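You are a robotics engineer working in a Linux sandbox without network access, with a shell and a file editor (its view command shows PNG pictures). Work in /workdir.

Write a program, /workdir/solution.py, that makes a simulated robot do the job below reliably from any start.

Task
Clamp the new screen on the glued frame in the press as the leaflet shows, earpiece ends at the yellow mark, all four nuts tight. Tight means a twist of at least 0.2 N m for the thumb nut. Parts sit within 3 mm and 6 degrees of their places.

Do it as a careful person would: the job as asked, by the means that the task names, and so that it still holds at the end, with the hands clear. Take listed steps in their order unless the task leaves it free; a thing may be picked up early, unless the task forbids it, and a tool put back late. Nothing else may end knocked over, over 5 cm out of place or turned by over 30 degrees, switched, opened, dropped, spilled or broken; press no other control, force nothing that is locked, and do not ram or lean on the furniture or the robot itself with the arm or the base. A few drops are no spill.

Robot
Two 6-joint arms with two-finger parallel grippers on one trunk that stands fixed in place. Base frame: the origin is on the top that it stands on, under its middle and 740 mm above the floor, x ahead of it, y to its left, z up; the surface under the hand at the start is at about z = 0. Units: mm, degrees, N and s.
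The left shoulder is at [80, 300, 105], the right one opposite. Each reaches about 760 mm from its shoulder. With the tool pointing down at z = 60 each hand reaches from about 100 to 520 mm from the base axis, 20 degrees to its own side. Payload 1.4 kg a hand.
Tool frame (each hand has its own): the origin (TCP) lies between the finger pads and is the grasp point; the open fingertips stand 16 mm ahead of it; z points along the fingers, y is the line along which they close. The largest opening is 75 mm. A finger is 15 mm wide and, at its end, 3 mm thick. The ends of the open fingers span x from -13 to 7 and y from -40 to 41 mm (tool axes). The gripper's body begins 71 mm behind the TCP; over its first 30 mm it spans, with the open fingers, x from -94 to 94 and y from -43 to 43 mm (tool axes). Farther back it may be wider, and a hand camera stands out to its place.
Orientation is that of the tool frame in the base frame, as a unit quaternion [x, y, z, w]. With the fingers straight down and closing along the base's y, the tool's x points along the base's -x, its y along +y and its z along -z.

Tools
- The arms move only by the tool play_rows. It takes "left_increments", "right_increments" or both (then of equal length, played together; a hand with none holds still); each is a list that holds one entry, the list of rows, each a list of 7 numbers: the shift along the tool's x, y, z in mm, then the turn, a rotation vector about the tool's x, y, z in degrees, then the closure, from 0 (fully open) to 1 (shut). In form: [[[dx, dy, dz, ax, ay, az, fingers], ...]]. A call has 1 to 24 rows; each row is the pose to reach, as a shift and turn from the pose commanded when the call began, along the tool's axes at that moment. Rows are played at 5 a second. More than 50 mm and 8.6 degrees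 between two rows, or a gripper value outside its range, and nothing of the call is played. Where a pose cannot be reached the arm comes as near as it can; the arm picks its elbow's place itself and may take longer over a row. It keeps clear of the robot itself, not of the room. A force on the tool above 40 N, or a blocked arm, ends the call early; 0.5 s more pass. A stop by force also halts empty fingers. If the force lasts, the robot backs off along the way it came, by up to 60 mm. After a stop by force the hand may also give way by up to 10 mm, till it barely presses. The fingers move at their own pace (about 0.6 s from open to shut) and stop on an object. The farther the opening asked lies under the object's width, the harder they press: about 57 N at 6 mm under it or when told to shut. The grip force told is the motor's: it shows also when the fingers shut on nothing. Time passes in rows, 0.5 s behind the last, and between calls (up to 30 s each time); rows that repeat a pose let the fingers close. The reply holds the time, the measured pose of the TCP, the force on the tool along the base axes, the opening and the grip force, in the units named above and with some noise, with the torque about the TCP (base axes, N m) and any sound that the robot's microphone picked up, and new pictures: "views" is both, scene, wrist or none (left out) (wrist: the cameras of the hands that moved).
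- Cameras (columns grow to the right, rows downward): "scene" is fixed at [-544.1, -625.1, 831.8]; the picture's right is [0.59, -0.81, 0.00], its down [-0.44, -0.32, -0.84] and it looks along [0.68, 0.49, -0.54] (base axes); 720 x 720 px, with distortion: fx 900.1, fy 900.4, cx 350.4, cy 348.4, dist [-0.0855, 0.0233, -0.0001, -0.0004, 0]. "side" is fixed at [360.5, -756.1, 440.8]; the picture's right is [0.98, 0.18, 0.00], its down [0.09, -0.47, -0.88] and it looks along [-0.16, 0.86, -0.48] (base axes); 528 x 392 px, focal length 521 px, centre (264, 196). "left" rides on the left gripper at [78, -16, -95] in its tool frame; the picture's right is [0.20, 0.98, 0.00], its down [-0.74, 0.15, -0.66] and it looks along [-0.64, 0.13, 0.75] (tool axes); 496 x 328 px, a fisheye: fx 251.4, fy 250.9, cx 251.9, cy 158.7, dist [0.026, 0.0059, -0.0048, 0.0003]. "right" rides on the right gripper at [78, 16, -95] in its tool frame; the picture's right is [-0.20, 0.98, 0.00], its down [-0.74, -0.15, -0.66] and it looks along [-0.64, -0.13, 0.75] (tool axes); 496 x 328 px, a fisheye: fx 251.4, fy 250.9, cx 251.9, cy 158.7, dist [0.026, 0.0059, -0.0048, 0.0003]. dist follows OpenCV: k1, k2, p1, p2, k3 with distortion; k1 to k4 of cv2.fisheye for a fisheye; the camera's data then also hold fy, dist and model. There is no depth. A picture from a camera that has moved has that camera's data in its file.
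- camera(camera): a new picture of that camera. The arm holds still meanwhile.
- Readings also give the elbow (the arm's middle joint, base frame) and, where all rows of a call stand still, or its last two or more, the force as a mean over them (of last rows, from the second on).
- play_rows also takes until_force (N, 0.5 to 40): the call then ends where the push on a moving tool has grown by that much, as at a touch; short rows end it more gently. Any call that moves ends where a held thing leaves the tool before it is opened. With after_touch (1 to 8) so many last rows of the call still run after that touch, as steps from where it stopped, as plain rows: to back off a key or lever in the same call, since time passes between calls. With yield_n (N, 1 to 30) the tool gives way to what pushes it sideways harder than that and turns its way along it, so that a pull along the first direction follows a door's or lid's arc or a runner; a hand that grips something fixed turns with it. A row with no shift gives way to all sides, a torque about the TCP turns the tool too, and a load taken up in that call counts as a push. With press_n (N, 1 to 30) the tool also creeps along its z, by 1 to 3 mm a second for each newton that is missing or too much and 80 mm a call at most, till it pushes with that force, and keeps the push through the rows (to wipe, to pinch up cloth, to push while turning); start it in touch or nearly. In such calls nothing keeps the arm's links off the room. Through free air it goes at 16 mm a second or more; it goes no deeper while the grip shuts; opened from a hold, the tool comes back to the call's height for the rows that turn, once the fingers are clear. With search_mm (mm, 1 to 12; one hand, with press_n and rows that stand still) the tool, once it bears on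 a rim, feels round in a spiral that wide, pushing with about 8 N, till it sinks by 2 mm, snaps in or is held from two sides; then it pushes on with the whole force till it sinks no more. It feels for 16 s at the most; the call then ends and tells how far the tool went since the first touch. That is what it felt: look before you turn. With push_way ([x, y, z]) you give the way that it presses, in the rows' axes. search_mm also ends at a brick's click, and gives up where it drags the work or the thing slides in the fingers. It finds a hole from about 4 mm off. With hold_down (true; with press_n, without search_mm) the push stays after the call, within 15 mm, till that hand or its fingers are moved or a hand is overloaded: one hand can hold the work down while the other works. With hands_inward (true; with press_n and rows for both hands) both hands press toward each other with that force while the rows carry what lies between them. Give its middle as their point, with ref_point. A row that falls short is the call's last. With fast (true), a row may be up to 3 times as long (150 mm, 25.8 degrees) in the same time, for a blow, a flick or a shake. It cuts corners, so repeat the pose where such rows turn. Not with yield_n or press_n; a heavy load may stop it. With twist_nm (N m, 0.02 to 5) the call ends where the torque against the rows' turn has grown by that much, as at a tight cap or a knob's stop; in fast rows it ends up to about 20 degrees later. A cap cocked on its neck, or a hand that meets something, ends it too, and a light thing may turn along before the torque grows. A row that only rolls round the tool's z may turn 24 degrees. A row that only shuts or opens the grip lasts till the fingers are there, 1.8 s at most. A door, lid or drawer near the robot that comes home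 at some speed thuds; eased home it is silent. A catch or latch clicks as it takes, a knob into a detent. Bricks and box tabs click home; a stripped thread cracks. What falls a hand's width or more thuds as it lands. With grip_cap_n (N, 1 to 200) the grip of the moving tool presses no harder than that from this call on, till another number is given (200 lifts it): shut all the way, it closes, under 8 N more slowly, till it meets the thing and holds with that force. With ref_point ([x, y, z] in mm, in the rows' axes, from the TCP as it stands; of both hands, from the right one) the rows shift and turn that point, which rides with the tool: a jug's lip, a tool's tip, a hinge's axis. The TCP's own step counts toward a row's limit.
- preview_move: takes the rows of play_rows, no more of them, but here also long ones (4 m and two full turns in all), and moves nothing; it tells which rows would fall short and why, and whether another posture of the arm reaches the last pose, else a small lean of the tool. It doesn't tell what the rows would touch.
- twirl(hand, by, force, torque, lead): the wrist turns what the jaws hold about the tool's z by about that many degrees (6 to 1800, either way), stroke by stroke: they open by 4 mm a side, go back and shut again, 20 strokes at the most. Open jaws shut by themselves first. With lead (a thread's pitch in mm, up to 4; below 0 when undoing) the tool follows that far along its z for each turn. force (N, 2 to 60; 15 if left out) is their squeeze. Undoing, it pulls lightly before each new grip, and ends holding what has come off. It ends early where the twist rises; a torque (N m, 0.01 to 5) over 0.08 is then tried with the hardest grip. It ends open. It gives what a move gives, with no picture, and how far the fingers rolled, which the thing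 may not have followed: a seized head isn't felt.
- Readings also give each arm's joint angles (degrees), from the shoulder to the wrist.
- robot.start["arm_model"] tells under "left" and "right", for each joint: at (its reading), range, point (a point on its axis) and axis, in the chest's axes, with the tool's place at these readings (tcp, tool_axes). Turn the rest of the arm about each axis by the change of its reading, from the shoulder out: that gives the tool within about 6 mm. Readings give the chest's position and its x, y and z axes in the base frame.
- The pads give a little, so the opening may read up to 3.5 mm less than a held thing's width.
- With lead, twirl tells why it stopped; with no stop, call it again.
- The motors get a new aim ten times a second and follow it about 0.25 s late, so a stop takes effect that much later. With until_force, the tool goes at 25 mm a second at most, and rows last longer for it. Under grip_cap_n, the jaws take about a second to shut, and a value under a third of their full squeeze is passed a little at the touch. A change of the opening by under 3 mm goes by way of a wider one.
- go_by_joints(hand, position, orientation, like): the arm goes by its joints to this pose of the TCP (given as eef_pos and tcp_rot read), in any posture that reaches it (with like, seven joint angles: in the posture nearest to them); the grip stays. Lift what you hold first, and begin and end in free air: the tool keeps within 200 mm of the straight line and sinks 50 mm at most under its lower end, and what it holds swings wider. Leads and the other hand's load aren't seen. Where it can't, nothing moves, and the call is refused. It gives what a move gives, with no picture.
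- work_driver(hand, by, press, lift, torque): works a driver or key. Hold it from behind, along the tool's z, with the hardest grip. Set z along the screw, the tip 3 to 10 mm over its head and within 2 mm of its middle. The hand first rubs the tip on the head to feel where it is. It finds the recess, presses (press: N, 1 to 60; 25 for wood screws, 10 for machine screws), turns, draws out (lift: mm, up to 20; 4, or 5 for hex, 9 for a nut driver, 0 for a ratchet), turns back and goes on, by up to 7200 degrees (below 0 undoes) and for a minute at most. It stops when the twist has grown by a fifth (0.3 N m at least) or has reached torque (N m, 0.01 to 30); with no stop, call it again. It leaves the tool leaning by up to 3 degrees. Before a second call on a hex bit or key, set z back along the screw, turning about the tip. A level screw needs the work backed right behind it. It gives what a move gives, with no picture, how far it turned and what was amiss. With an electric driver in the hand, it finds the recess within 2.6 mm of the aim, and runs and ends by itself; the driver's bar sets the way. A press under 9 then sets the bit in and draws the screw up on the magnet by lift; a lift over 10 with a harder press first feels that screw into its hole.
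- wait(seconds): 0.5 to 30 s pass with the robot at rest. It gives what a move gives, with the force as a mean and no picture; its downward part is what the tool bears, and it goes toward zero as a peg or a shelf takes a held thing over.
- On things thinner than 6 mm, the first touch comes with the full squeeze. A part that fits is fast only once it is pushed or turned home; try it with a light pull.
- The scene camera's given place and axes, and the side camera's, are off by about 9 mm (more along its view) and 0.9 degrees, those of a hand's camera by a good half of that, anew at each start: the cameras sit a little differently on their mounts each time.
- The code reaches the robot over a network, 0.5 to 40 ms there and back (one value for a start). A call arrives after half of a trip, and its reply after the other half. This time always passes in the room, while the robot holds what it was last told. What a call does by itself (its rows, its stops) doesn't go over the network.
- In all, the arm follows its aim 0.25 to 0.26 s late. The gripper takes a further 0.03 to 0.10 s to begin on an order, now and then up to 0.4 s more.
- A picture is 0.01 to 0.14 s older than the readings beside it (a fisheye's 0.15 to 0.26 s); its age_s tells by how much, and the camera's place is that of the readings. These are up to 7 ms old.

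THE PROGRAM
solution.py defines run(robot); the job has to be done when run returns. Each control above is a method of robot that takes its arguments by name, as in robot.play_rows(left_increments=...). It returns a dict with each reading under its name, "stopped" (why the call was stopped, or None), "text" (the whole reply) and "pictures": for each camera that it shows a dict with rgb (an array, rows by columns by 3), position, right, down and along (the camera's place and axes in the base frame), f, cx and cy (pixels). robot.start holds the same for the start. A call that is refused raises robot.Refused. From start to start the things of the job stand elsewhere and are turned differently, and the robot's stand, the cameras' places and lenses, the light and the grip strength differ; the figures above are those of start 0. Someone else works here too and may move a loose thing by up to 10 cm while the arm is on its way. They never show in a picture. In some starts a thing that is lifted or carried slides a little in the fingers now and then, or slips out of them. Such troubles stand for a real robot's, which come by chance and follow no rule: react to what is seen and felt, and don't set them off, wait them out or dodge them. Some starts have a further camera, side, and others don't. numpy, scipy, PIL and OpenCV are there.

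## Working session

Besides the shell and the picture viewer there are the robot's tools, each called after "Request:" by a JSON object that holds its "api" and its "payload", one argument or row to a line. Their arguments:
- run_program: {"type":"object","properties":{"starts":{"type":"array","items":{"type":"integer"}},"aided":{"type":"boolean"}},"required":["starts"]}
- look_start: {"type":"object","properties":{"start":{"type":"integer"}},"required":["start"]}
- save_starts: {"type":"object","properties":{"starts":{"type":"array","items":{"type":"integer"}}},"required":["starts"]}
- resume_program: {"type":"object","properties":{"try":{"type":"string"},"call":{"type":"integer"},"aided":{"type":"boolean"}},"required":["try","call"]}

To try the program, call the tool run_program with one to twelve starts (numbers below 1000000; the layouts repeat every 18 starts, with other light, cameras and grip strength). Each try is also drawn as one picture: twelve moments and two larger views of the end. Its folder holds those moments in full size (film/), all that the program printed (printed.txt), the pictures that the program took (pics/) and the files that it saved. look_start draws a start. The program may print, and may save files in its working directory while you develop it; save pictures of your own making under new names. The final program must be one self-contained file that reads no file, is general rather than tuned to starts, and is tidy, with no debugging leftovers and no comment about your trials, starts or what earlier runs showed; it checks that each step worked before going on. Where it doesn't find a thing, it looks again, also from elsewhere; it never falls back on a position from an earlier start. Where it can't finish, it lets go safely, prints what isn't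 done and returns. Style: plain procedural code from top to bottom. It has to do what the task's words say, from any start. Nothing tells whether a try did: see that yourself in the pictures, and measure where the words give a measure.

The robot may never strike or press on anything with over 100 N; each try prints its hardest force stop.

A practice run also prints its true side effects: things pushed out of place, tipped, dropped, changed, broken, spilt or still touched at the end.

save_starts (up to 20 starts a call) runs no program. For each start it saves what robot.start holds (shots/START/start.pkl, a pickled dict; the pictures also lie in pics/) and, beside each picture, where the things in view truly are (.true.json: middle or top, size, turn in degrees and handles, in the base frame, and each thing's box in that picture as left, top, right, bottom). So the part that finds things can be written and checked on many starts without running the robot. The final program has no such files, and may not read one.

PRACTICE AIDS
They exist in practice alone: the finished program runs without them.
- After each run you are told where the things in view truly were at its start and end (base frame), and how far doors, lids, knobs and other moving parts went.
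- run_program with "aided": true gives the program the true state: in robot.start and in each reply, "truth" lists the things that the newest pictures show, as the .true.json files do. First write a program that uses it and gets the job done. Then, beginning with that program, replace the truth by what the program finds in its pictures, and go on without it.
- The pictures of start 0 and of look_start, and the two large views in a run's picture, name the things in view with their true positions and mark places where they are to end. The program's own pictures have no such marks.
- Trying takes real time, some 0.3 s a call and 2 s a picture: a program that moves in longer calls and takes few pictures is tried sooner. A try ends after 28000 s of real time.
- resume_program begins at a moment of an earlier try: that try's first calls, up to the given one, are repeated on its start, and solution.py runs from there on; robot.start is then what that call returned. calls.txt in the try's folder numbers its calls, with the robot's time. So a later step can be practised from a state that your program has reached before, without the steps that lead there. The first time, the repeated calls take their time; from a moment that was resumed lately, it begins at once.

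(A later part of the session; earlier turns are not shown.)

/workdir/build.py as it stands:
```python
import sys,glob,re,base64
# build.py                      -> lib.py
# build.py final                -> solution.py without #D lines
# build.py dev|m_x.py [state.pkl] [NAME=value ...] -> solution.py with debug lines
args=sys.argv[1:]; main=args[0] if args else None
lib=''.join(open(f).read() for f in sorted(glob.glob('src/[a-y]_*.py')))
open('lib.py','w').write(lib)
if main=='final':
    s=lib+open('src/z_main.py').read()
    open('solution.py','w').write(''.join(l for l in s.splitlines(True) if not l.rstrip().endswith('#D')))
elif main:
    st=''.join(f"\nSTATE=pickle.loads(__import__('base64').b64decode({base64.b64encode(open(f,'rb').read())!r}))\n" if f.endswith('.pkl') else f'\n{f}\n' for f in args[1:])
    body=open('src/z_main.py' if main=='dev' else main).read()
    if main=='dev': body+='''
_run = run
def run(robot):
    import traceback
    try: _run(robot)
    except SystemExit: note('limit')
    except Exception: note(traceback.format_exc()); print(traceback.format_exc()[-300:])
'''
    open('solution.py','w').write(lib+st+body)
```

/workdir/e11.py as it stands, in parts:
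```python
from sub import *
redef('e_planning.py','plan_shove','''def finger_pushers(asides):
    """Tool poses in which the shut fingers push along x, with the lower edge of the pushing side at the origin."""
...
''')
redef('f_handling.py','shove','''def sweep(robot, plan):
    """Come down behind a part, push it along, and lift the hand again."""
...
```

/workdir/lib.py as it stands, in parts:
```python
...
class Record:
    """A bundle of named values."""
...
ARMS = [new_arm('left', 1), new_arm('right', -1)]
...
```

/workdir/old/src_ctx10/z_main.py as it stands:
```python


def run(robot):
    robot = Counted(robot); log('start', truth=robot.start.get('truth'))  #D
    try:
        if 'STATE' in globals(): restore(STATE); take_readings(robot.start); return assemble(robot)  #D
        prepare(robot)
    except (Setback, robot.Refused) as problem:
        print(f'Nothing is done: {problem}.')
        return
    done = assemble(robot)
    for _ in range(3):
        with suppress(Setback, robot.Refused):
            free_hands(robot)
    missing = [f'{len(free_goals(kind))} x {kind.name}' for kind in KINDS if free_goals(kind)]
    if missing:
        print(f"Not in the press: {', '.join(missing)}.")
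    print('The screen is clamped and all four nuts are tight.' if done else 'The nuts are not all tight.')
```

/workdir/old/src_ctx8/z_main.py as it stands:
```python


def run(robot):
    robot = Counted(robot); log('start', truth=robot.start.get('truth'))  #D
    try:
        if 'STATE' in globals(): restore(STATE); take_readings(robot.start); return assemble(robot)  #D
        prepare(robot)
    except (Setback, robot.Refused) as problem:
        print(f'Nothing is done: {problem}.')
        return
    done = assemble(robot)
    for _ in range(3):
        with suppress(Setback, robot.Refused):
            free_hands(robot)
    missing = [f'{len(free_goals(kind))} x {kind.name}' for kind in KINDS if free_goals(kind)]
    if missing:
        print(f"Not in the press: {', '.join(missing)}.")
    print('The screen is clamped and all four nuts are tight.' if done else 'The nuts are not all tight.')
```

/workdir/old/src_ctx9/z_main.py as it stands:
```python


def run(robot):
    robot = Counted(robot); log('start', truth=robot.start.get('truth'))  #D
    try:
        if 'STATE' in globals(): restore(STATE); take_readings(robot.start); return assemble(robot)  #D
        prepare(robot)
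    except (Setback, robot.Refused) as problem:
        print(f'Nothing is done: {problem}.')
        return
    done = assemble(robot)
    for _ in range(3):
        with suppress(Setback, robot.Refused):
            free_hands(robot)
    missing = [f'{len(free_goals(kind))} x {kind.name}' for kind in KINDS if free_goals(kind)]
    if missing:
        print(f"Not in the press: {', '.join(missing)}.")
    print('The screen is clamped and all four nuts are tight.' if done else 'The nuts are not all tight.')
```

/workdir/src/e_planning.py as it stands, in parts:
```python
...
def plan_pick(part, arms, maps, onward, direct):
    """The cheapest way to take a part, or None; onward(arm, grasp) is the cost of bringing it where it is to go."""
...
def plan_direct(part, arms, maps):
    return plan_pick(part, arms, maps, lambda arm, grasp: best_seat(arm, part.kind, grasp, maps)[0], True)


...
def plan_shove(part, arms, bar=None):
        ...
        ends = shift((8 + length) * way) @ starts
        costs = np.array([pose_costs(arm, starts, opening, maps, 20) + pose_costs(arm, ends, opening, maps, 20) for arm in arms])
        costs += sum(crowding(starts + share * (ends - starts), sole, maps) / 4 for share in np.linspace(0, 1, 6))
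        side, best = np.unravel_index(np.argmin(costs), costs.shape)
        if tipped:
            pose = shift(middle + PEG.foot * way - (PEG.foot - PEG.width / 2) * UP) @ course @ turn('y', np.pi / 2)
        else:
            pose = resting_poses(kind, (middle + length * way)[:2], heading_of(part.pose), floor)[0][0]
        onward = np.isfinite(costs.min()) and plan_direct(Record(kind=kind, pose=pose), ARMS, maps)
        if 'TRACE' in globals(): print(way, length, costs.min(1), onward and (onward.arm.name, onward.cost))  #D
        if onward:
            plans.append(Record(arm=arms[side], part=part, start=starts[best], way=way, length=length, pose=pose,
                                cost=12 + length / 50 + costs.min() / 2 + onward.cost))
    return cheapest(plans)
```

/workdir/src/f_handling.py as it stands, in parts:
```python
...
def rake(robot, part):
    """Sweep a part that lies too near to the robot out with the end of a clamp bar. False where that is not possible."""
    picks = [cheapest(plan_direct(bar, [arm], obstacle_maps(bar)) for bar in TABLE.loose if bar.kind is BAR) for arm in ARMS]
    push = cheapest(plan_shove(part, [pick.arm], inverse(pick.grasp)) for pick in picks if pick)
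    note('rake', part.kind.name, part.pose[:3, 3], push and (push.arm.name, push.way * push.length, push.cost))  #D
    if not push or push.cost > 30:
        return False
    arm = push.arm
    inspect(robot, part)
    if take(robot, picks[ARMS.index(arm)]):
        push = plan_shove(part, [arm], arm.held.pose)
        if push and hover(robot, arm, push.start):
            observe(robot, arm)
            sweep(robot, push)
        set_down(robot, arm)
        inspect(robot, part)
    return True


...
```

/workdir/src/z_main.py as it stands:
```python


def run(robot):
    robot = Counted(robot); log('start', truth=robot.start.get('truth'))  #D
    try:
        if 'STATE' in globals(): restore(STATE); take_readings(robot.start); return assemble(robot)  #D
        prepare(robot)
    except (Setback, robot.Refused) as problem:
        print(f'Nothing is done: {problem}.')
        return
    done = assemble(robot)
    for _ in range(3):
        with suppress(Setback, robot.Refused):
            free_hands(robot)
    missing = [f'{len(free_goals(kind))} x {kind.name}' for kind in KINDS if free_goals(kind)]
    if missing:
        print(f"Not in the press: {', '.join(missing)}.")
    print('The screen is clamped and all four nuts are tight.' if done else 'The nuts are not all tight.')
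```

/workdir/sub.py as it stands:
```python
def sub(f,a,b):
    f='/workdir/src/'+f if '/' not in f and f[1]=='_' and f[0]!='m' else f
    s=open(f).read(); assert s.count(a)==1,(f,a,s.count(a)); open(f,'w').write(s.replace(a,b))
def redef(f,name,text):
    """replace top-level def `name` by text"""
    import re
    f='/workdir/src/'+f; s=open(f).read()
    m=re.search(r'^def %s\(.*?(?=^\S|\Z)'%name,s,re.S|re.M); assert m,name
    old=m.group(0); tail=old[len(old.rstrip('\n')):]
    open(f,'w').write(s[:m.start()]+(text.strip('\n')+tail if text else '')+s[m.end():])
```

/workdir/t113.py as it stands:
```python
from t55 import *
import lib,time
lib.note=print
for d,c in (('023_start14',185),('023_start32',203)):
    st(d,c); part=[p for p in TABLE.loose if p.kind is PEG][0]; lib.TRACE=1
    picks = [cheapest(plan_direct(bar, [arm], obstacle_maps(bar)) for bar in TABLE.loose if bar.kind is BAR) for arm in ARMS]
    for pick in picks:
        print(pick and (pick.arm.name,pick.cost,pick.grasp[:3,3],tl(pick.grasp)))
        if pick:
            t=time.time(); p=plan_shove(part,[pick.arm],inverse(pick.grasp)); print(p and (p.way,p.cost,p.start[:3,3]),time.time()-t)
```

```bash
cd /workdir && cat > e12.py <<'E'
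from sub import *
sub('e_planning.py','''        onward = np.isfinite(costs.min()) and plan_direct(Record(kind=kind, pose=pose), ARMS, maps)
''','''        moved, onward = Record(kind=kind, pose=pose), None
        if np.isfinite(costs.min()):
            onward = plan_direct(moved, ARMS, maps) or kind.round and plan_pick(moved, ARMS, maps, lambda arm, grasp: 8, False)
''')
sub('f_handling.py','push.cost > 30','push.cost > 36')
E
python e12.py && python build.py && OMP_NUM_THREADS=1 python t113.py | grep -v inf
```

```text
('left', np.float64(0.8151308641975308), array([ -0.  , -11.55,  13.86]), 14)
[1. 0. 0.] 12 [3.61] ('right', np.float64(10.771824318620816))
[0.94 0.35 0.  ] 12 [19.82] ('left', np.float64(8.743832702719118))
[-0.77  0.64  0.  ] 12 [3.03] None
[-0.94  0.34  0.  ] 12 [1.11] None
[-1. -0.  0.] 12 [1.51] None
[-0.94 -0.35  0.  ] 12 [3.36] None
[-0.76 -0.65  0.  ] 12 [16.49] None
[ 0.5  -0.86  0.  ] 12 [2.53] None
[ 0.77 -0.64  0.  ] 12 [1.05] ('right', np.float64(16.431054230546632))
[ 0.94 -0.34  0.  ] 12 [0.96] ('right', np.float64(11.704293559513328))
(array([ 0.94, -0.34,  0.  ]), np.float64(24.42602518289076), array([-236.28, -192.55,   40.86])) 1.80257248878479
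('right', np.float64(4.509382507199123), array([-0.  , -5.51, 13.71]), 28)
[-0.18  0.98  0.  ] 12 [11.07] ('right', np.float64(21.081081112429803))
[-0.94 -0.35  0.  ] 12 [15.29] None
[-0.5  -0.87  0.  ] 12 [8.39] None
[-0.17 -0.99  0.  ] 12 [0.95] None
[ 0.18 -0.98  0.  ] 12 [0.] None
[ 0.5  -0.86  0.  ] 12 [14.17] None
(array([-0.18,  0.98,  0.  ]), np.float64(38.855543677424045), array([-183.04, -278.44,   40.71])) 0.8855533599853516
('left', np.float64(0.7591308641975307), array([ -0.  , -10.59,  13.55]), 7)
[1.   0.02 0.  ] 12 [5.61] ('right', np.float64(10.789897200808124))
[0.93 0.36 0.  ] 12 [32.29] ('right', np.float64(9.934943338859988))
[-0.95  0.32  0.  ] 12 [3.47] None
[-1.   -0.02  0.  ] 12 [2.9] None
[-0.93 -0.36  0.  ] 12 [6.65] None
[-0.75 -0.66  0.  ] 12 [22.21] None
[ 0.52 -0.85  0.  ] 12 [4.51] ('right', np.float64(24.630388982914248))
[ 0.78 -0.62  0.  ] 12 [3.] ('right', np.float64(14.712253883878862))
[ 0.95 -0.32  0.  ] 12 [2.93] ('right', np.float64(11.099893939218964))
(array([ 0.95, -0.32,  0.  ]), np.float64(24.805302918078276), array([-238.42, -193.66,   40.55])) 2.18257999420166
('right', np.float64(4.027983422759459), array([ -0.  , -13.51,  13.71]), 28)
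[-0.2   0.98  0.  ] 12 [10.92] ('right', np.float64(22.37375892812492))
[-0.93 -0.36  0.  ] 12 [12.28] None
[-0.75 -0.66  0.  ] 12 [21.11] None
[-0.48 -0.88  0.  ] 12 [10.88] None
[-0.15 -0.99  0.  ] 12 [1.94] None
[ 0.2  -0.98  0.  ] 12 [0.26] None
[ 0.52 -0.85  0.  ] 12 [16.12] ('right', np.float64(24.630388982914248))
(array([-0.2 ,  0.98,  0.  ]), np.float64(40.07147312968724), array([-191.01, -279.14,   40.71])) 1.002284288406372
```

```bash
cd /workdir && ls && wc -l src/* && cat build.py
```

```text
build.py
dv.py
e1.py
e10.py
e11.py
e12.py
e2.py
e3.py
e4.py
e5.py
e6.py
e7.py
e8.py
e9.py
ed1.py
ed2.py
ed3.py
ed4.py
ed5.py
ed6.py
ex.py
fin.py
kin.py
lib.py
m_dev.py
m_drop.py
m_exp.py
m_nut.py
m_place.py
m_survey.py
mont.py
names.py
off.py
old
pics
pl.py
runs
shots
solution.py
src
start0
sub.py
summ.py
t100.py
t101.py
t102.py
t103.py
t104.py
t105.py
t106.py
t107.py
t108.py
t109.py
t110.py
t111.py
t112.py
t113.py
t20.py
t21.py
t22.py
t23.py
t24.py
t25.py
t26.py
t27.py
t28.py
t29.py
t30.py
t31.py
t32.py
t33.py
t34.py
t40.py
t41.py
t42.py
t43.py
t44.py
t45.py
t46.py
t47.py
t48.py
t49.py
t50.py
t51.py
t52.py
t53.py
t54.py
t55.py
t56.py
t57.py
t58.py
t59.py
t60.py
t61.py
t62.py
t63.py
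t64.py
t65.py
t66.py
t67.py
t68.py
t69.py
t70.py
t71.py
t72.py
t73.py
t74.py
t75.py
t76.py
t77.py
t78.py
t79.py
t80.py
t81.py
t82.py
t83.py
t84.py
t85.py
t86.py
t87.py
t88.py
t89.py
t90.py
t91.py
t92.py
t93.py
t94.py
t95.py
t96.py
t97.py
t98.py
t99.py
tr.py
v
v.png
vis.py
   179 src/a_geometry.py
   407 src/b_vision.py
    99 src/c_motion.py
   335 src/d_parts.py
   310 src/e_planning.py
   470 src/f_handling.py
   111 src/g_nuts.py
   135 src/h_job.py
    16 src/y_debug.py
    18 src/z_main.py
  2080 total
import sys,glob,re,base64
# build.py                      -> lib.py
# build.py final                -> solution.py without #D lines
# build.py dev|m_x.py [state.pkl] [NAME=value ...] -> solution.py with debug lines
args=sys.argv[1:]; main=args[0] if args else None
lib=''.join(open(f).read() for f in sorted(glob.glob('src/[a-y]_*.py')))
open('lib.py','w').write(lib)
if main=='final':
    s=lib+open('src/z_main.py').read()
    open('solution.py','w').write(''.join(l for l in s.splitlines(True) if not l.rstrip().endswith('#D')))
elif main:
    st=''.join(f"\nSTATE=pickle.loads(__import__('base64').b64decode({base64.b64encode(open(f,'rb').read())!r}))\n" if f.endswith('.pkl') else f'\n{f}\n' for f in args[1:])
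    body=open('src/z_main.py' if main=='dev' else main).read()
    if main=='dev': body+='''
_run = run
def run(robot):
    import traceback
    try: _run(robot)
    except SystemExit: note('limit')
    except Exception: note(traceback.format_exc()); print(traceback.format_exc()[-300:])
'''
    open('solution.py','w').write(lib+st+body)
```

```bash
cd /workdir && cat src/h_job.py src/z_main.py src/y_debug.py
```

```text
# ---------------------------------------------------------------- the job

SURVEY = [(45, 0, 95, 80, 10, -50), (35, 5, 95, 75, 20, -65), (25, 10, 90, 75, 25, -60), (20, -5, 100, 70, 0, -55),
          (-5, 15, 85, 75, 30, -80), (-5, 0, 95, 75, 20, -90), (-20, -5, 100, 75, 5, -95), (-10, 5, 90, 65, 0, 20),
          (-40, 15, 75, 70, 0, 0), (-70, 5, 95, 80, -20, 70)]
READY = (10, 5, 90, 65, 0, 0)


def survey_postures(arm, round_number):
    """Where an arm looks from; each round a little differently."""
    change = np.array([7, 2, -4, 0, 8, 15]) * np.sin(round_number * np.array([2.0, 1.1, 1.1, 0, 4.0, 5.0]))
    return [mirrored(arm, posture + change) for posture in SURVEY]


def prepare(robot):
    """Calibrate the hand cameras and the arms, and find the press, the leaflet and the parts."""
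    take_readings(robot.start)
    views = []
    for arm in ARMS:
        restart_rows(robot, arm, mirrored(arm, READY))
        glide(robot, arm, backward(arm, shift(380, 400 * arm.side, 260) @ pointing(25 * arm.side, 60)))
        fingers = [look(robot, arm)]
        set_jaws(robot, arm, 25)
        arm.mount = calibrate_mount(arm, fingers + [look(robot, arm)]).pose
        for round_number in range(3):
            own = []
            for posture in survey_postures(arm, round_number):
                glide(robot, arm, posture, closure=0)
                own.append(look(robot, arm))
            glide(robot, arm, mirrored(arm, READY), mirrored(arm, PARKED))
            if calibrate_arm(arm, own):
                break
        else:
            raise Setback('the press is not to be seen')
        views += own
    find_leaflet(views)
    find_parts(views)


def next_kind():
    """The first kind of part, in the order of the leaflet, that is not all in the press; None if there is none."""
    return next((kind for kind in KINDS if free_goals(kind)), None)


def survey(robot, round_number):
    """Look the whole table over again, and the press for parts that went in after all."""
    views, kind = [], next_kind()
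    park(robot, ARMS)
    for arm in ARMS:
        for posture in survey_postures(arm, round_number):
            glide(robot, arm, posture, closure=0)
            views.append(observe(robot, arm))
            views[-1].heights = None
        glide(robot, arm, mirrored(arm, READY), mirrored(arm, PARKED))
    for goal in free_goals(kind) if kind else []:
        if sits_at(kind, goal, views_of(goal[:3, 3], views, 3), False):
            TABLE.placed.append(Record(kind=kind, pose=goal, turns=0.0))
    find_parts(views)


def choose(parts):
    """The plan for the part to be moved next. One that lies on its side goes first, while it has the choice of places."""
    lying = cheapest(plan_move(part, ARMS) for part in parts if abs(part.pose[2, 2]) < 0.5)
    if lying and lying.cost < 24:
        return lying
    first = cheapest(plan_direct(part, ARMS, obstacle_maps(part)) for part in parts)
    return plan_move(first.part, ARMS) if first else cheapest(plan_move(part, ARMS) for part in parts)


def install(robot, kind):
    """Move one part of this kind a step nearer to its place: into the press, or to where it is easier to take."""
    parts = [part for part in TABLE.loose if part.kind is kind]
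    plan = choose(parts)
    if not plan:
        for part in parts:
            inspect(robot, part)
        plan = choose(parts)
    awkward = not plan or plan.cost > 20
    if awkward and kind.round and any(rake(robot, part) for part in parts):
        return
    push = cheapest(plan_shove(part, ARMS) for part in parts) if awkward else None
    if push and cheapest([plan, push]) is push:
        note('shove', kind.name, push.arm.name, push.part.pose[:3, 3], push.way * push.length, push.cost)  #D
        return shove(robot, push)
    if not plan:
        TABLE.mistaken += parts
        raise Setback(f'no {kind.name} is within reach' if parts else f'no {kind.name} is to be seen')
    note(kind.name, plan.arm.name, plan.pose[:3, 3], plan.pose[2, 2], plan.direct, plan.cost)  #D
    plan = take(robot, plan)
    if plan:
        (place if plan.direct else set_down)(robot, plan.arm)


def free_hands(robot):
    """Lift the hands out of the work, set down what they still hold, and park them."""
    for arm in ARMS:
        if np.abs(arm.command - mirrored(arm, PARKED)).max() < 0.01:
            continue
        if not (arm.held and grips(arm, arm.held.kind)):
            arm.held, arm.droop = None, np.zeros(6)
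            set_jaws(robot, arm, arm.opening + 8)
        withdraw(robot, arm)
        if arm.held:
            observe(robot, arm)
            set_down(robot, arm)
        park(robot, [arm])


def assemble(robot):
    """Work through the leaflet; after each setback free the hands and look afresh. Tells whether all is done."""
    steps, setbacks, upset, rounds = [], [], False, 0
    while steps.count(len(TABLE.placed)) < 40 and setbacks.count(len(TABLE.placed)) < 7 and rounds < 10:
        steps.append(len(TABLE.placed))
        checkpoint(robot)  #D
        kind = next_kind()
        try:
            if upset:
                free_hands(robot)
                if kind:
                    survey(robot, len(setbacks))
                upset = False
            elif kind:
                install(robot, kind)
            elif tighten(robot):
                return True
            else:
                rounds += 1
        except (Setback, robot.Refused, np.linalg.LinAlgError) as problem:
            print(f'Setback: {problem}.')
            note('SETBACK', problem)  #D
            setbacks.append(len(TABLE.placed))
            upset = True
    return False


def run(robot):
    robot = Counted(robot); log('start', truth=robot.start.get('truth'))  #D
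    try:
        if 'STATE' in globals(): restore(STATE); take_readings(robot.start); return assemble(robot)  #D
        prepare(robot)
    except (Setback, robot.Refused) as problem:
        print(f'Nothing is done: {problem}.')
        return
    done = assemble(robot)
    for _ in range(3):
        with suppress(Setback, robot.Refused):
            free_hands(robot)
    missing = [f'{len(free_goals(kind))} x {kind.name}' for kind in KINDS if free_goals(kind)]
    if missing:
        print(f"Not in the press: {', '.join(missing)}.")
    print('The screen is clamped and all four nuts are tight.' if done else 'The nuts are not all tight.')
def snapshot():  #D
    part = lambda p: p and (KINDS.index(p.kind), p.pose, {k: v for k, v in p.__dict__.items() if k in ('turns', 'origin')})  #D
    return dict(arms=[dict(a.__dict__, held=part(a.held), sights=list(a.sights), shunned=list(a.shunned)) for a in ARMS], leaflet=TABLE.leaflet, loose=[part(p) for p in TABLE.loose], placed=[part(p) for p in TABLE.placed])  #D
def restore(s):  #D
    part = lambda p: p and Record(kind=KINDS[p[0]], pose=next((g for g in KINDS[p[0]].goals if np.allclose(g, p[1], atol=2.1) and np.allclose(g[:3, :3], p[1][:3, :3])), p[1]), **(p[2] if len(p) > 2 else {}))  #D
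    for a, d in zip(ARMS, s['arms']): a.__dict__.update(d); a.held = part(a.held); a.sights = list(a.sights); a.shunned = [s for s in a.shunned if s[0].ndim == 2]  #D
    TABLE.leaflet, TABLE.loose, TABLE.placed = s['leaflet'], [part(p) for p in s['loose']], [part(p) for p in s['placed']]  #D
class Counted:  #D
    def __init__(self, robot): self.robot, self.start, self.Refused, self.calls, self.t = robot, robot.start, robot.Refused, 0, 0  #D
    def __getattr__(self, name):  #D
        def call(**k):  #D
            r = getattr(self.robot, name)(**k); self.calls += 1; self.t = r.get('t', self.t); return r  #D
        return call  #D
def checkpoint(robot):  #D
    pickle.dump(snapshot(), open(f'state_{robot.calls}.pkl', 'wb')); note('== call', robot.calls, 't', robot.t, time.strftime('%T'), 'cpu', round(time.process_time()))  #D
    if robot.t > globals().get('LIMIT', 1e9) or len(TABLE.placed) >= globals().get('MOST', 99): raise SystemExit  #D
```

```bash
cd /workdir && cat src/a_geometry.py src/c_motion.py
```

```text
"""Clamp a new screen on a glued frame in the screen press.

All work is done in the frame of the press: origin on the table under the middle of its base plate, y toward the
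yellow mark, z up. Units are mm, radians (degrees where said), N and N m. Poses are 4 x 4 matrices.
"""
from contextlib import suppress
from itertools import product

import cv2
import numpy as np
from scipy.spatial.transform import Rotation
import pickle, time  #D
def log(tag, **k):  #D
    with open('log.pkl', 'ab') as f: pickle.dump(dict(tag=tag, **k), f)  #D
def note(*a):  #D
    with open('notes.txt', 'a') as f: print(*[np.round(x, 2) if isinstance(x, (np.ndarray, float)) else str(x).replace('np.float64', '') for x in a], file=f)  #D
np.set_printoptions(precision=2, suppress=True, linewidth=200)  #D


class Record:
    """A bundle of named values."""

    def __init__(self, **values):
        self.__dict__.update(values)


class Setback(Exception):
    """A step did not go as it should; the message says how."""


# ---------------------------------------------------------------- poses

UP = np.array([0.0, 0.0, 1.0])


def shift(*offset):
    """Translation by three numbers or by (an array of) vectors."""
    offset = np.asarray(offset if len(offset) == 3 else offset[0], float)
    pose = np.tile(np.eye(4), offset.shape[:-1] + (1, 1))
    pose[..., :3, 3] = offset
    return pose


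def turn(axis, angle):
    """Rotation about the axis 'x', 'y' or 'z' by (an array of) angles."""
    i, j = {'x': (1, 2), 'y': (2, 0), 'z': (0, 1)}[axis]
    pose = np.tile(np.eye(4), np.shape(angle) + (1, 1))
    pose[..., i, i] = pose[..., j, j] = np.cos(angle)
    pose[..., j, i] = np.sin(angle)
    pose[..., i, j] = -np.sin(angle)
    return pose


def twist(step):
    """Pose of a shift and a rotation vector, given as six numbers."""
    step = np.asarray(step, float)
    pose = shift(step[..., :3])
    pose[..., :3, :3] = Rotation.from_rotvec(step[..., 3:].copy()).as_matrix()
    return pose


def step_between(start, end):
    """The six numbers that lead from one pose to another, along the axes of the first."""
    change = inverse(start) @ end
    return np.concatenate([change[..., :3, 3], Rotation.from_matrix(change[..., :3, :3]).as_rotvec()], -1)


def inverse(pose):
    return np.linalg.inv(pose)


def apply(pose, points):
    return np.asarray(points, float) @ np.swapaxes(pose[..., :3, :3], -1, -2) + pose[..., None, :3, 3]


def unit(vectors):
    return vectors / np.maximum(np.linalg.norm(vectors, axis=-1, keepdims=True), 1e-9)


def heading_of(pose):
    return np.arctan2(-pose[0, 1], pose[1, 1])


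def pointing(yaw, tilt):
    """Tool axes with the fingers down, then tipped by tilt toward the heading yaw (both in degrees)."""
    return turn('z', np.radians(yaw)) @ turn('y', np.pi - np.radians(tilt))


# ---------------------------------------------------------------- the arms

UPPER_ARM, FOREARM, WRIST, FOREARM_BEND = 264.0, 252.25, 74.0, np.radians(13.76)
TCP_FROM_WRIST = np.array([44.0, 0.0, 166.3])
JOINT_LOW = np.radians([-140, -88, 2, -88, -88, -118])
JOINT_HIGH = np.radians([140, 118, 175, 88, 88, 118])
FRICTION_LAG = np.radians([0.25, 0.7, 0.65, 0.45, 0.42, 0.42])   # how far each joint trails its command


def forward(arm, joints):
    """Pose of the TCP in the robot's base frame, as the motors have it."""
    swing, shoulder, elbow, bend, side, roll = np.moveaxis(joints, -1, 0)
    pitches = np.stack([shoulder, shoulder + elbow - FOREARM_BEND, shoulder + elbow + bend], -1)
    lengths = [UPPER_ARM, FOREARM, WRIST]
    wrist = np.stack([20 + np.sin(pitches) @ lengths, 0 * swing, 105 + np.cos(pitches) @ lengths], -1)
    return (shift(60, 300 * arm.side, 0) @ turn('z', swing) @ shift(wrist) @ turn('y', pitches[..., 2])
            @ turn('x', side) @ turn('z', roll) @ shift(TCP_FROM_WRIST))


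def backward(arm, pose):
    """Joint angles for a pose of the TCP in the robot's base frame."""
    wrist = pose[..., :3, 3] - pose[..., :3, :3] @ TCP_FROM_WRIST - [60, 300 * arm.side, 105]
    swing = np.arctan2(wrist[..., 1], wrist[..., 0])
    axes = turn('z', -swing) @ pose
    pitch = np.arctan2(axes[..., 0, 2], axes[..., 2, 2]) % (2 * np.pi)
    out = np.hypot(wrist[..., 0], wrist[..., 1]) - 20 - WRIST * np.sin(pitch)
    up = wrist[..., 2] - WRIST * np.cos(pitch)
    fold = np.arccos(np.clip((out ** 2 + up ** 2 - UPPER_ARM ** 2 - FOREARM ** 2) / (2 * UPPER_ARM * FOREARM), -1, 1))
    shoulder = np.arctan2(out, up) - np.arctan2(FOREARM * np.sin(fold), UPPER_ARM + FOREARM * np.cos(fold))
    elbow = fold + FOREARM_BEND
    return np.stack([swing, shoulder, elbow, pitch - shoulder - elbow, -np.arcsin(np.clip(axes[..., 1, 2], -1, 1)),
                     np.arctan2(axes[..., 1, 0], axes[..., 1, 1])], -1)


def joint_room(joints):
    """Degrees by which the tool can still be turned before a joint is at its limit or the arm is stretched."""
    room = np.degrees(np.minimum(joints - JOINT_LOW, JOINT_HIGH - joints).min(-1))
    return np.minimum(room, 130 * (1 - np.cos(np.maximum(joints[..., 2] - FOREARM_BEND, 0) / 2)) - 0.5)


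# The true tool differs from the reading by joint offsets (6), sag under weight (4), the place of the arm's foot (6)
# and the seat of the gripper (6). These are the sizes to expect.
ERROR_SPREAD = np.concatenate([np.radians([3, 3, 3, 3, 3, 3, 1, 1, 1, 1]), [60, 60, 2], np.radians([0.4, 0.4, 8]),
                               [1.5, 1.5, 1.5], np.radians([0.5, 0.5, 0.5])])


def joint_error(joints, error):
    shoulder, elbow, bend, side = np.moveaxis(joints[..., 1:5], -1, 0)
    upper, fore, hand = np.sin(shoulder), np.sin(shoulder + elbow - FOREARM_BEND), np.sin(shoulder + elbow + bend)
    load = np.stack([0 * side, upper + 0.6 * fore + 0.3 * hand, fore + 0.5 * hand, hand, np.sin(side), 0 * side], -1)
    return error[:6] + load * np.concatenate([[0], error[6:10], [0]])


def modelled_pose(arm, joints, error):
    return twist(error[10:16]) @ arm.base @ forward(arm, joints + joint_error(joints, error)) @ twist(error[16:])


def local_error(arm, joints):
    """What the model missed at the arm's last sight of the press, fading with the distance from that posture."""
    nearness = np.exp(-np.sum((joints - arm.sighted) ** 2, -1) / (2 * np.radians(15) ** 2))
    return twist(nearness[..., None] * arm.missed)


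def true_pose(arm, joints):
    """Pose of the TCP in the frame of the press for these joint readings."""
    return modelled_pose(arm, joints, arm.error) @ local_error(arm, joints)


def joints_for(arm, pose):
    """Joint readings at which the TCP truly has this pose."""
    pose = inverse(twist(arm.error[10:16]) @ arm.base) @ pose
    joints = backward(arm, pose)
    joints = joints - joint_error(joints, arm.error)
    joints = backward(arm, pose @ inverse(twist(arm.error[16:]) @ local_error(arm, joints)))
    return joints - joint_error(joints - arm.error[:6], arm.error)


def learn_arm_error(arm):
    """Fit the error model to all sights of the press that this arm has had."""
    joints, poses, scales = (np.array(column) for column in zip(*arm.sights))
    scaled = arm.error / ERROR_SPREAD
    for _ in range(3):
        trials = scaled + np.vstack([0 * scaled, 1e-4 * np.eye(len(scaled))])
        misses = np.array([step_between(modelled_pose(arm, joints, trial * ERROR_SPREAD), poses) for trial in trials])
        misses = np.einsum('tni,nij->tnj', misses, scales)
        squares = (misses[0] ** 2).sum(1)
        weight = np.repeat(1 / (1 + squares / max(15, np.median(squares))), 6)
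        slope = (misses[1:] - misses[0]).reshape(len(scaled), -1) / 1e-4
        scaled = scaled - np.linalg.solve(slope * weight @ slope.T + np.eye(len(scaled)),
                                          slope * weight @ misses[0].ravel() + scaled)
    arm.error = scaled * ERROR_SPREAD


# ---------------------------------------------------------------- moving

ARMS = [new_arm('left', 1), new_arm('right', -1)]


def take_readings(reply):
    for arm in ARMS:
        pose = shift(reply[arm.name + '_eef_pos'])
        pose[:3, :3] = Rotation.from_quat(reply[arm.name + '_tcp_rot']).as_matrix()
        arm.joints = backward(arm, pose)
        arm.opening = reply[arm.name + '_gripper_width']
        arm.force = np.array(reply[arm.name + '_ft_force'], float)
        arm.torque = np.array(reply[arm.name + '_ft_torque'], float)
    arm.time = reply['t']  #D
    return reply


def restart_rows(robot, arm, joints):
    """Go to these joint angles by an absolute move, so that the pose from which rows count is known."""
    joints = np.clip(joints, JOINT_LOW + 0.02, JOINT_HIGH - 0.02)
    pose = forward(arm, joints)
    take_readings(robot.go_by_joints(hand=arm.name, position=pose[:3, 3].tolist(),
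                                     orientation=Rotation.from_matrix(pose[:3, :3]).as_quat().tolist()))
    arm.command = joints


def rows_for(arm, postures):
    steps = step_between(forward(arm, arm.command), forward(arm, postures))
    return np.column_stack([steps[:, :3], np.degrees(steps[:, 3:]), np.full(len(steps), arm.closure)])


def within_reach(robot, arm, postures):
    """Whether the robot finds that the arm can go through these postures."""
    rows = rows_for(arm, postures)
    for earlier, turning in zip(rows[:, 3:6], rows[1:, 3:6]):   # a preview wants a turn to count on beyond 180 degrees
        if np.linalg.norm(turning - earlier) > 180:
            turning -= 360 * unit(turning)
    text = robot.preview_move(**{arm.name + '_increments': [rows.tolist()]})['text']
    if 'fall short' in text: note('  preview', text[11:150].replace('would fall short', '').replace('(1 is at the shoulder)', ''))  #D
    return 'fall short' not in text


def play(robot, arm, postures, closure=None, may_stop=False, **options):
    """Command these postures, as a rule one a row, and give the reply. Raises Setback where the robot stops early."""
    postures = np.clip(postures, JOINT_LOW + 0.005, JOINT_HIGH - 0.005)
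    postures = np.vstack([between(arm, start, end, 49) for start, end in zip([arm.command, *postures], postures)])
    if closure is not None:
        arm.closure = closure
    for first in range(0, len(postures), 24):
        rows = rows_for(arm, postures[first:first + 24])
        reply = take_readings(robot.play_rows(**{arm.name + '_increments': [rows.tolist()]}, **options))
        arm.command = postures[first:first + 24][-1]
        log('play', h=arm.name, cmd=arm.command, q=arm.joints, F=arm.force, M=arm.torque, w=arm.opening, t=reply['t'], text=reply['text'], truth=reply.get('truth'), T=true_pose(arm, arm.joints))  #D
        if reply['stopped'] or 'out of reach' in reply['text']:
            note('  stop:', reply['stopped'], [l[:170] for l in reply['text'].splitlines() if 'reach' in l or 'sound' in l or 'hear' in l])  #D
            arm.command = arm.joints
            with suppress(robot.Refused):
                restart_rows(robot, arm, arm.joints + arm.droop)
            if may_stop and reply['stopped']:
                break
            shun(arm, true_pose(arm, postures[-1]), 2)
            raise Setback(f"the {arm.name} arm did not get through: {reply['stopped'] or 'out of reach'}")
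    return reply


def shun(arm, pose, price):
    """Make the planning avoid this pose of an arm's tool, and those like it."""
    arm.shunned.append((pose, price))


def between(arm, start, end, stride):
    """Postures that lead from one posture to another in rows of at most stride mm, with an easy start and end."""
    for count in range(1, 200):
        share = np.arange(count + 1) / count
        postures = start + (end - start) * (share - 0.6 * np.sin(2 * np.pi * share) / (2 * np.pi))[:, None]
        poses = forward(arm, postures)
        steps = step_between(poses[:-1], poses[1:])
        if np.linalg.norm(steps[:, :3], axis=1).max() < stride and np.linalg.norm(steps[:, 3:], axis=1).max() < 0.142:
            return postures[1:]


def glide(robot, arm, *stations, stride=40.0, closure=None):
    """Move through these postures by the joints."""
    legs = [between(arm, start, end, stride) for start, end in zip((arm.command,) + stations, stations)]
    play(robot, arm, np.vstack(legs), closure)


def look(robot, arm):
    """A picture from the arm's camera, taken at rest."""
    picture = play(robot, arm, [arm.command], views='wrist')['pictures'][arm.name]
    log('pic', h=arm.name, q=arm.joints, w=arm.opening, pic={k: v for k, v in picture.items() if k != 'rgb'}, cam=true_pose(arm, arm.joints) @ arm.mount, mount=arm.mount, balance=arm.balance, held=arm.held and (arm.held.kind.name, arm.held.pose), state=snapshot(), sig=picture['rgb'][100, 100:140].copy())  #D
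    return make_view(arm, picture)


def mirrored(arm, degrees):
    """A posture of the left arm, or its mirror image for the right one."""
    return np.radians(degrees) * [arm.side, 1, 1, 1, arm.side, arm.side]
```

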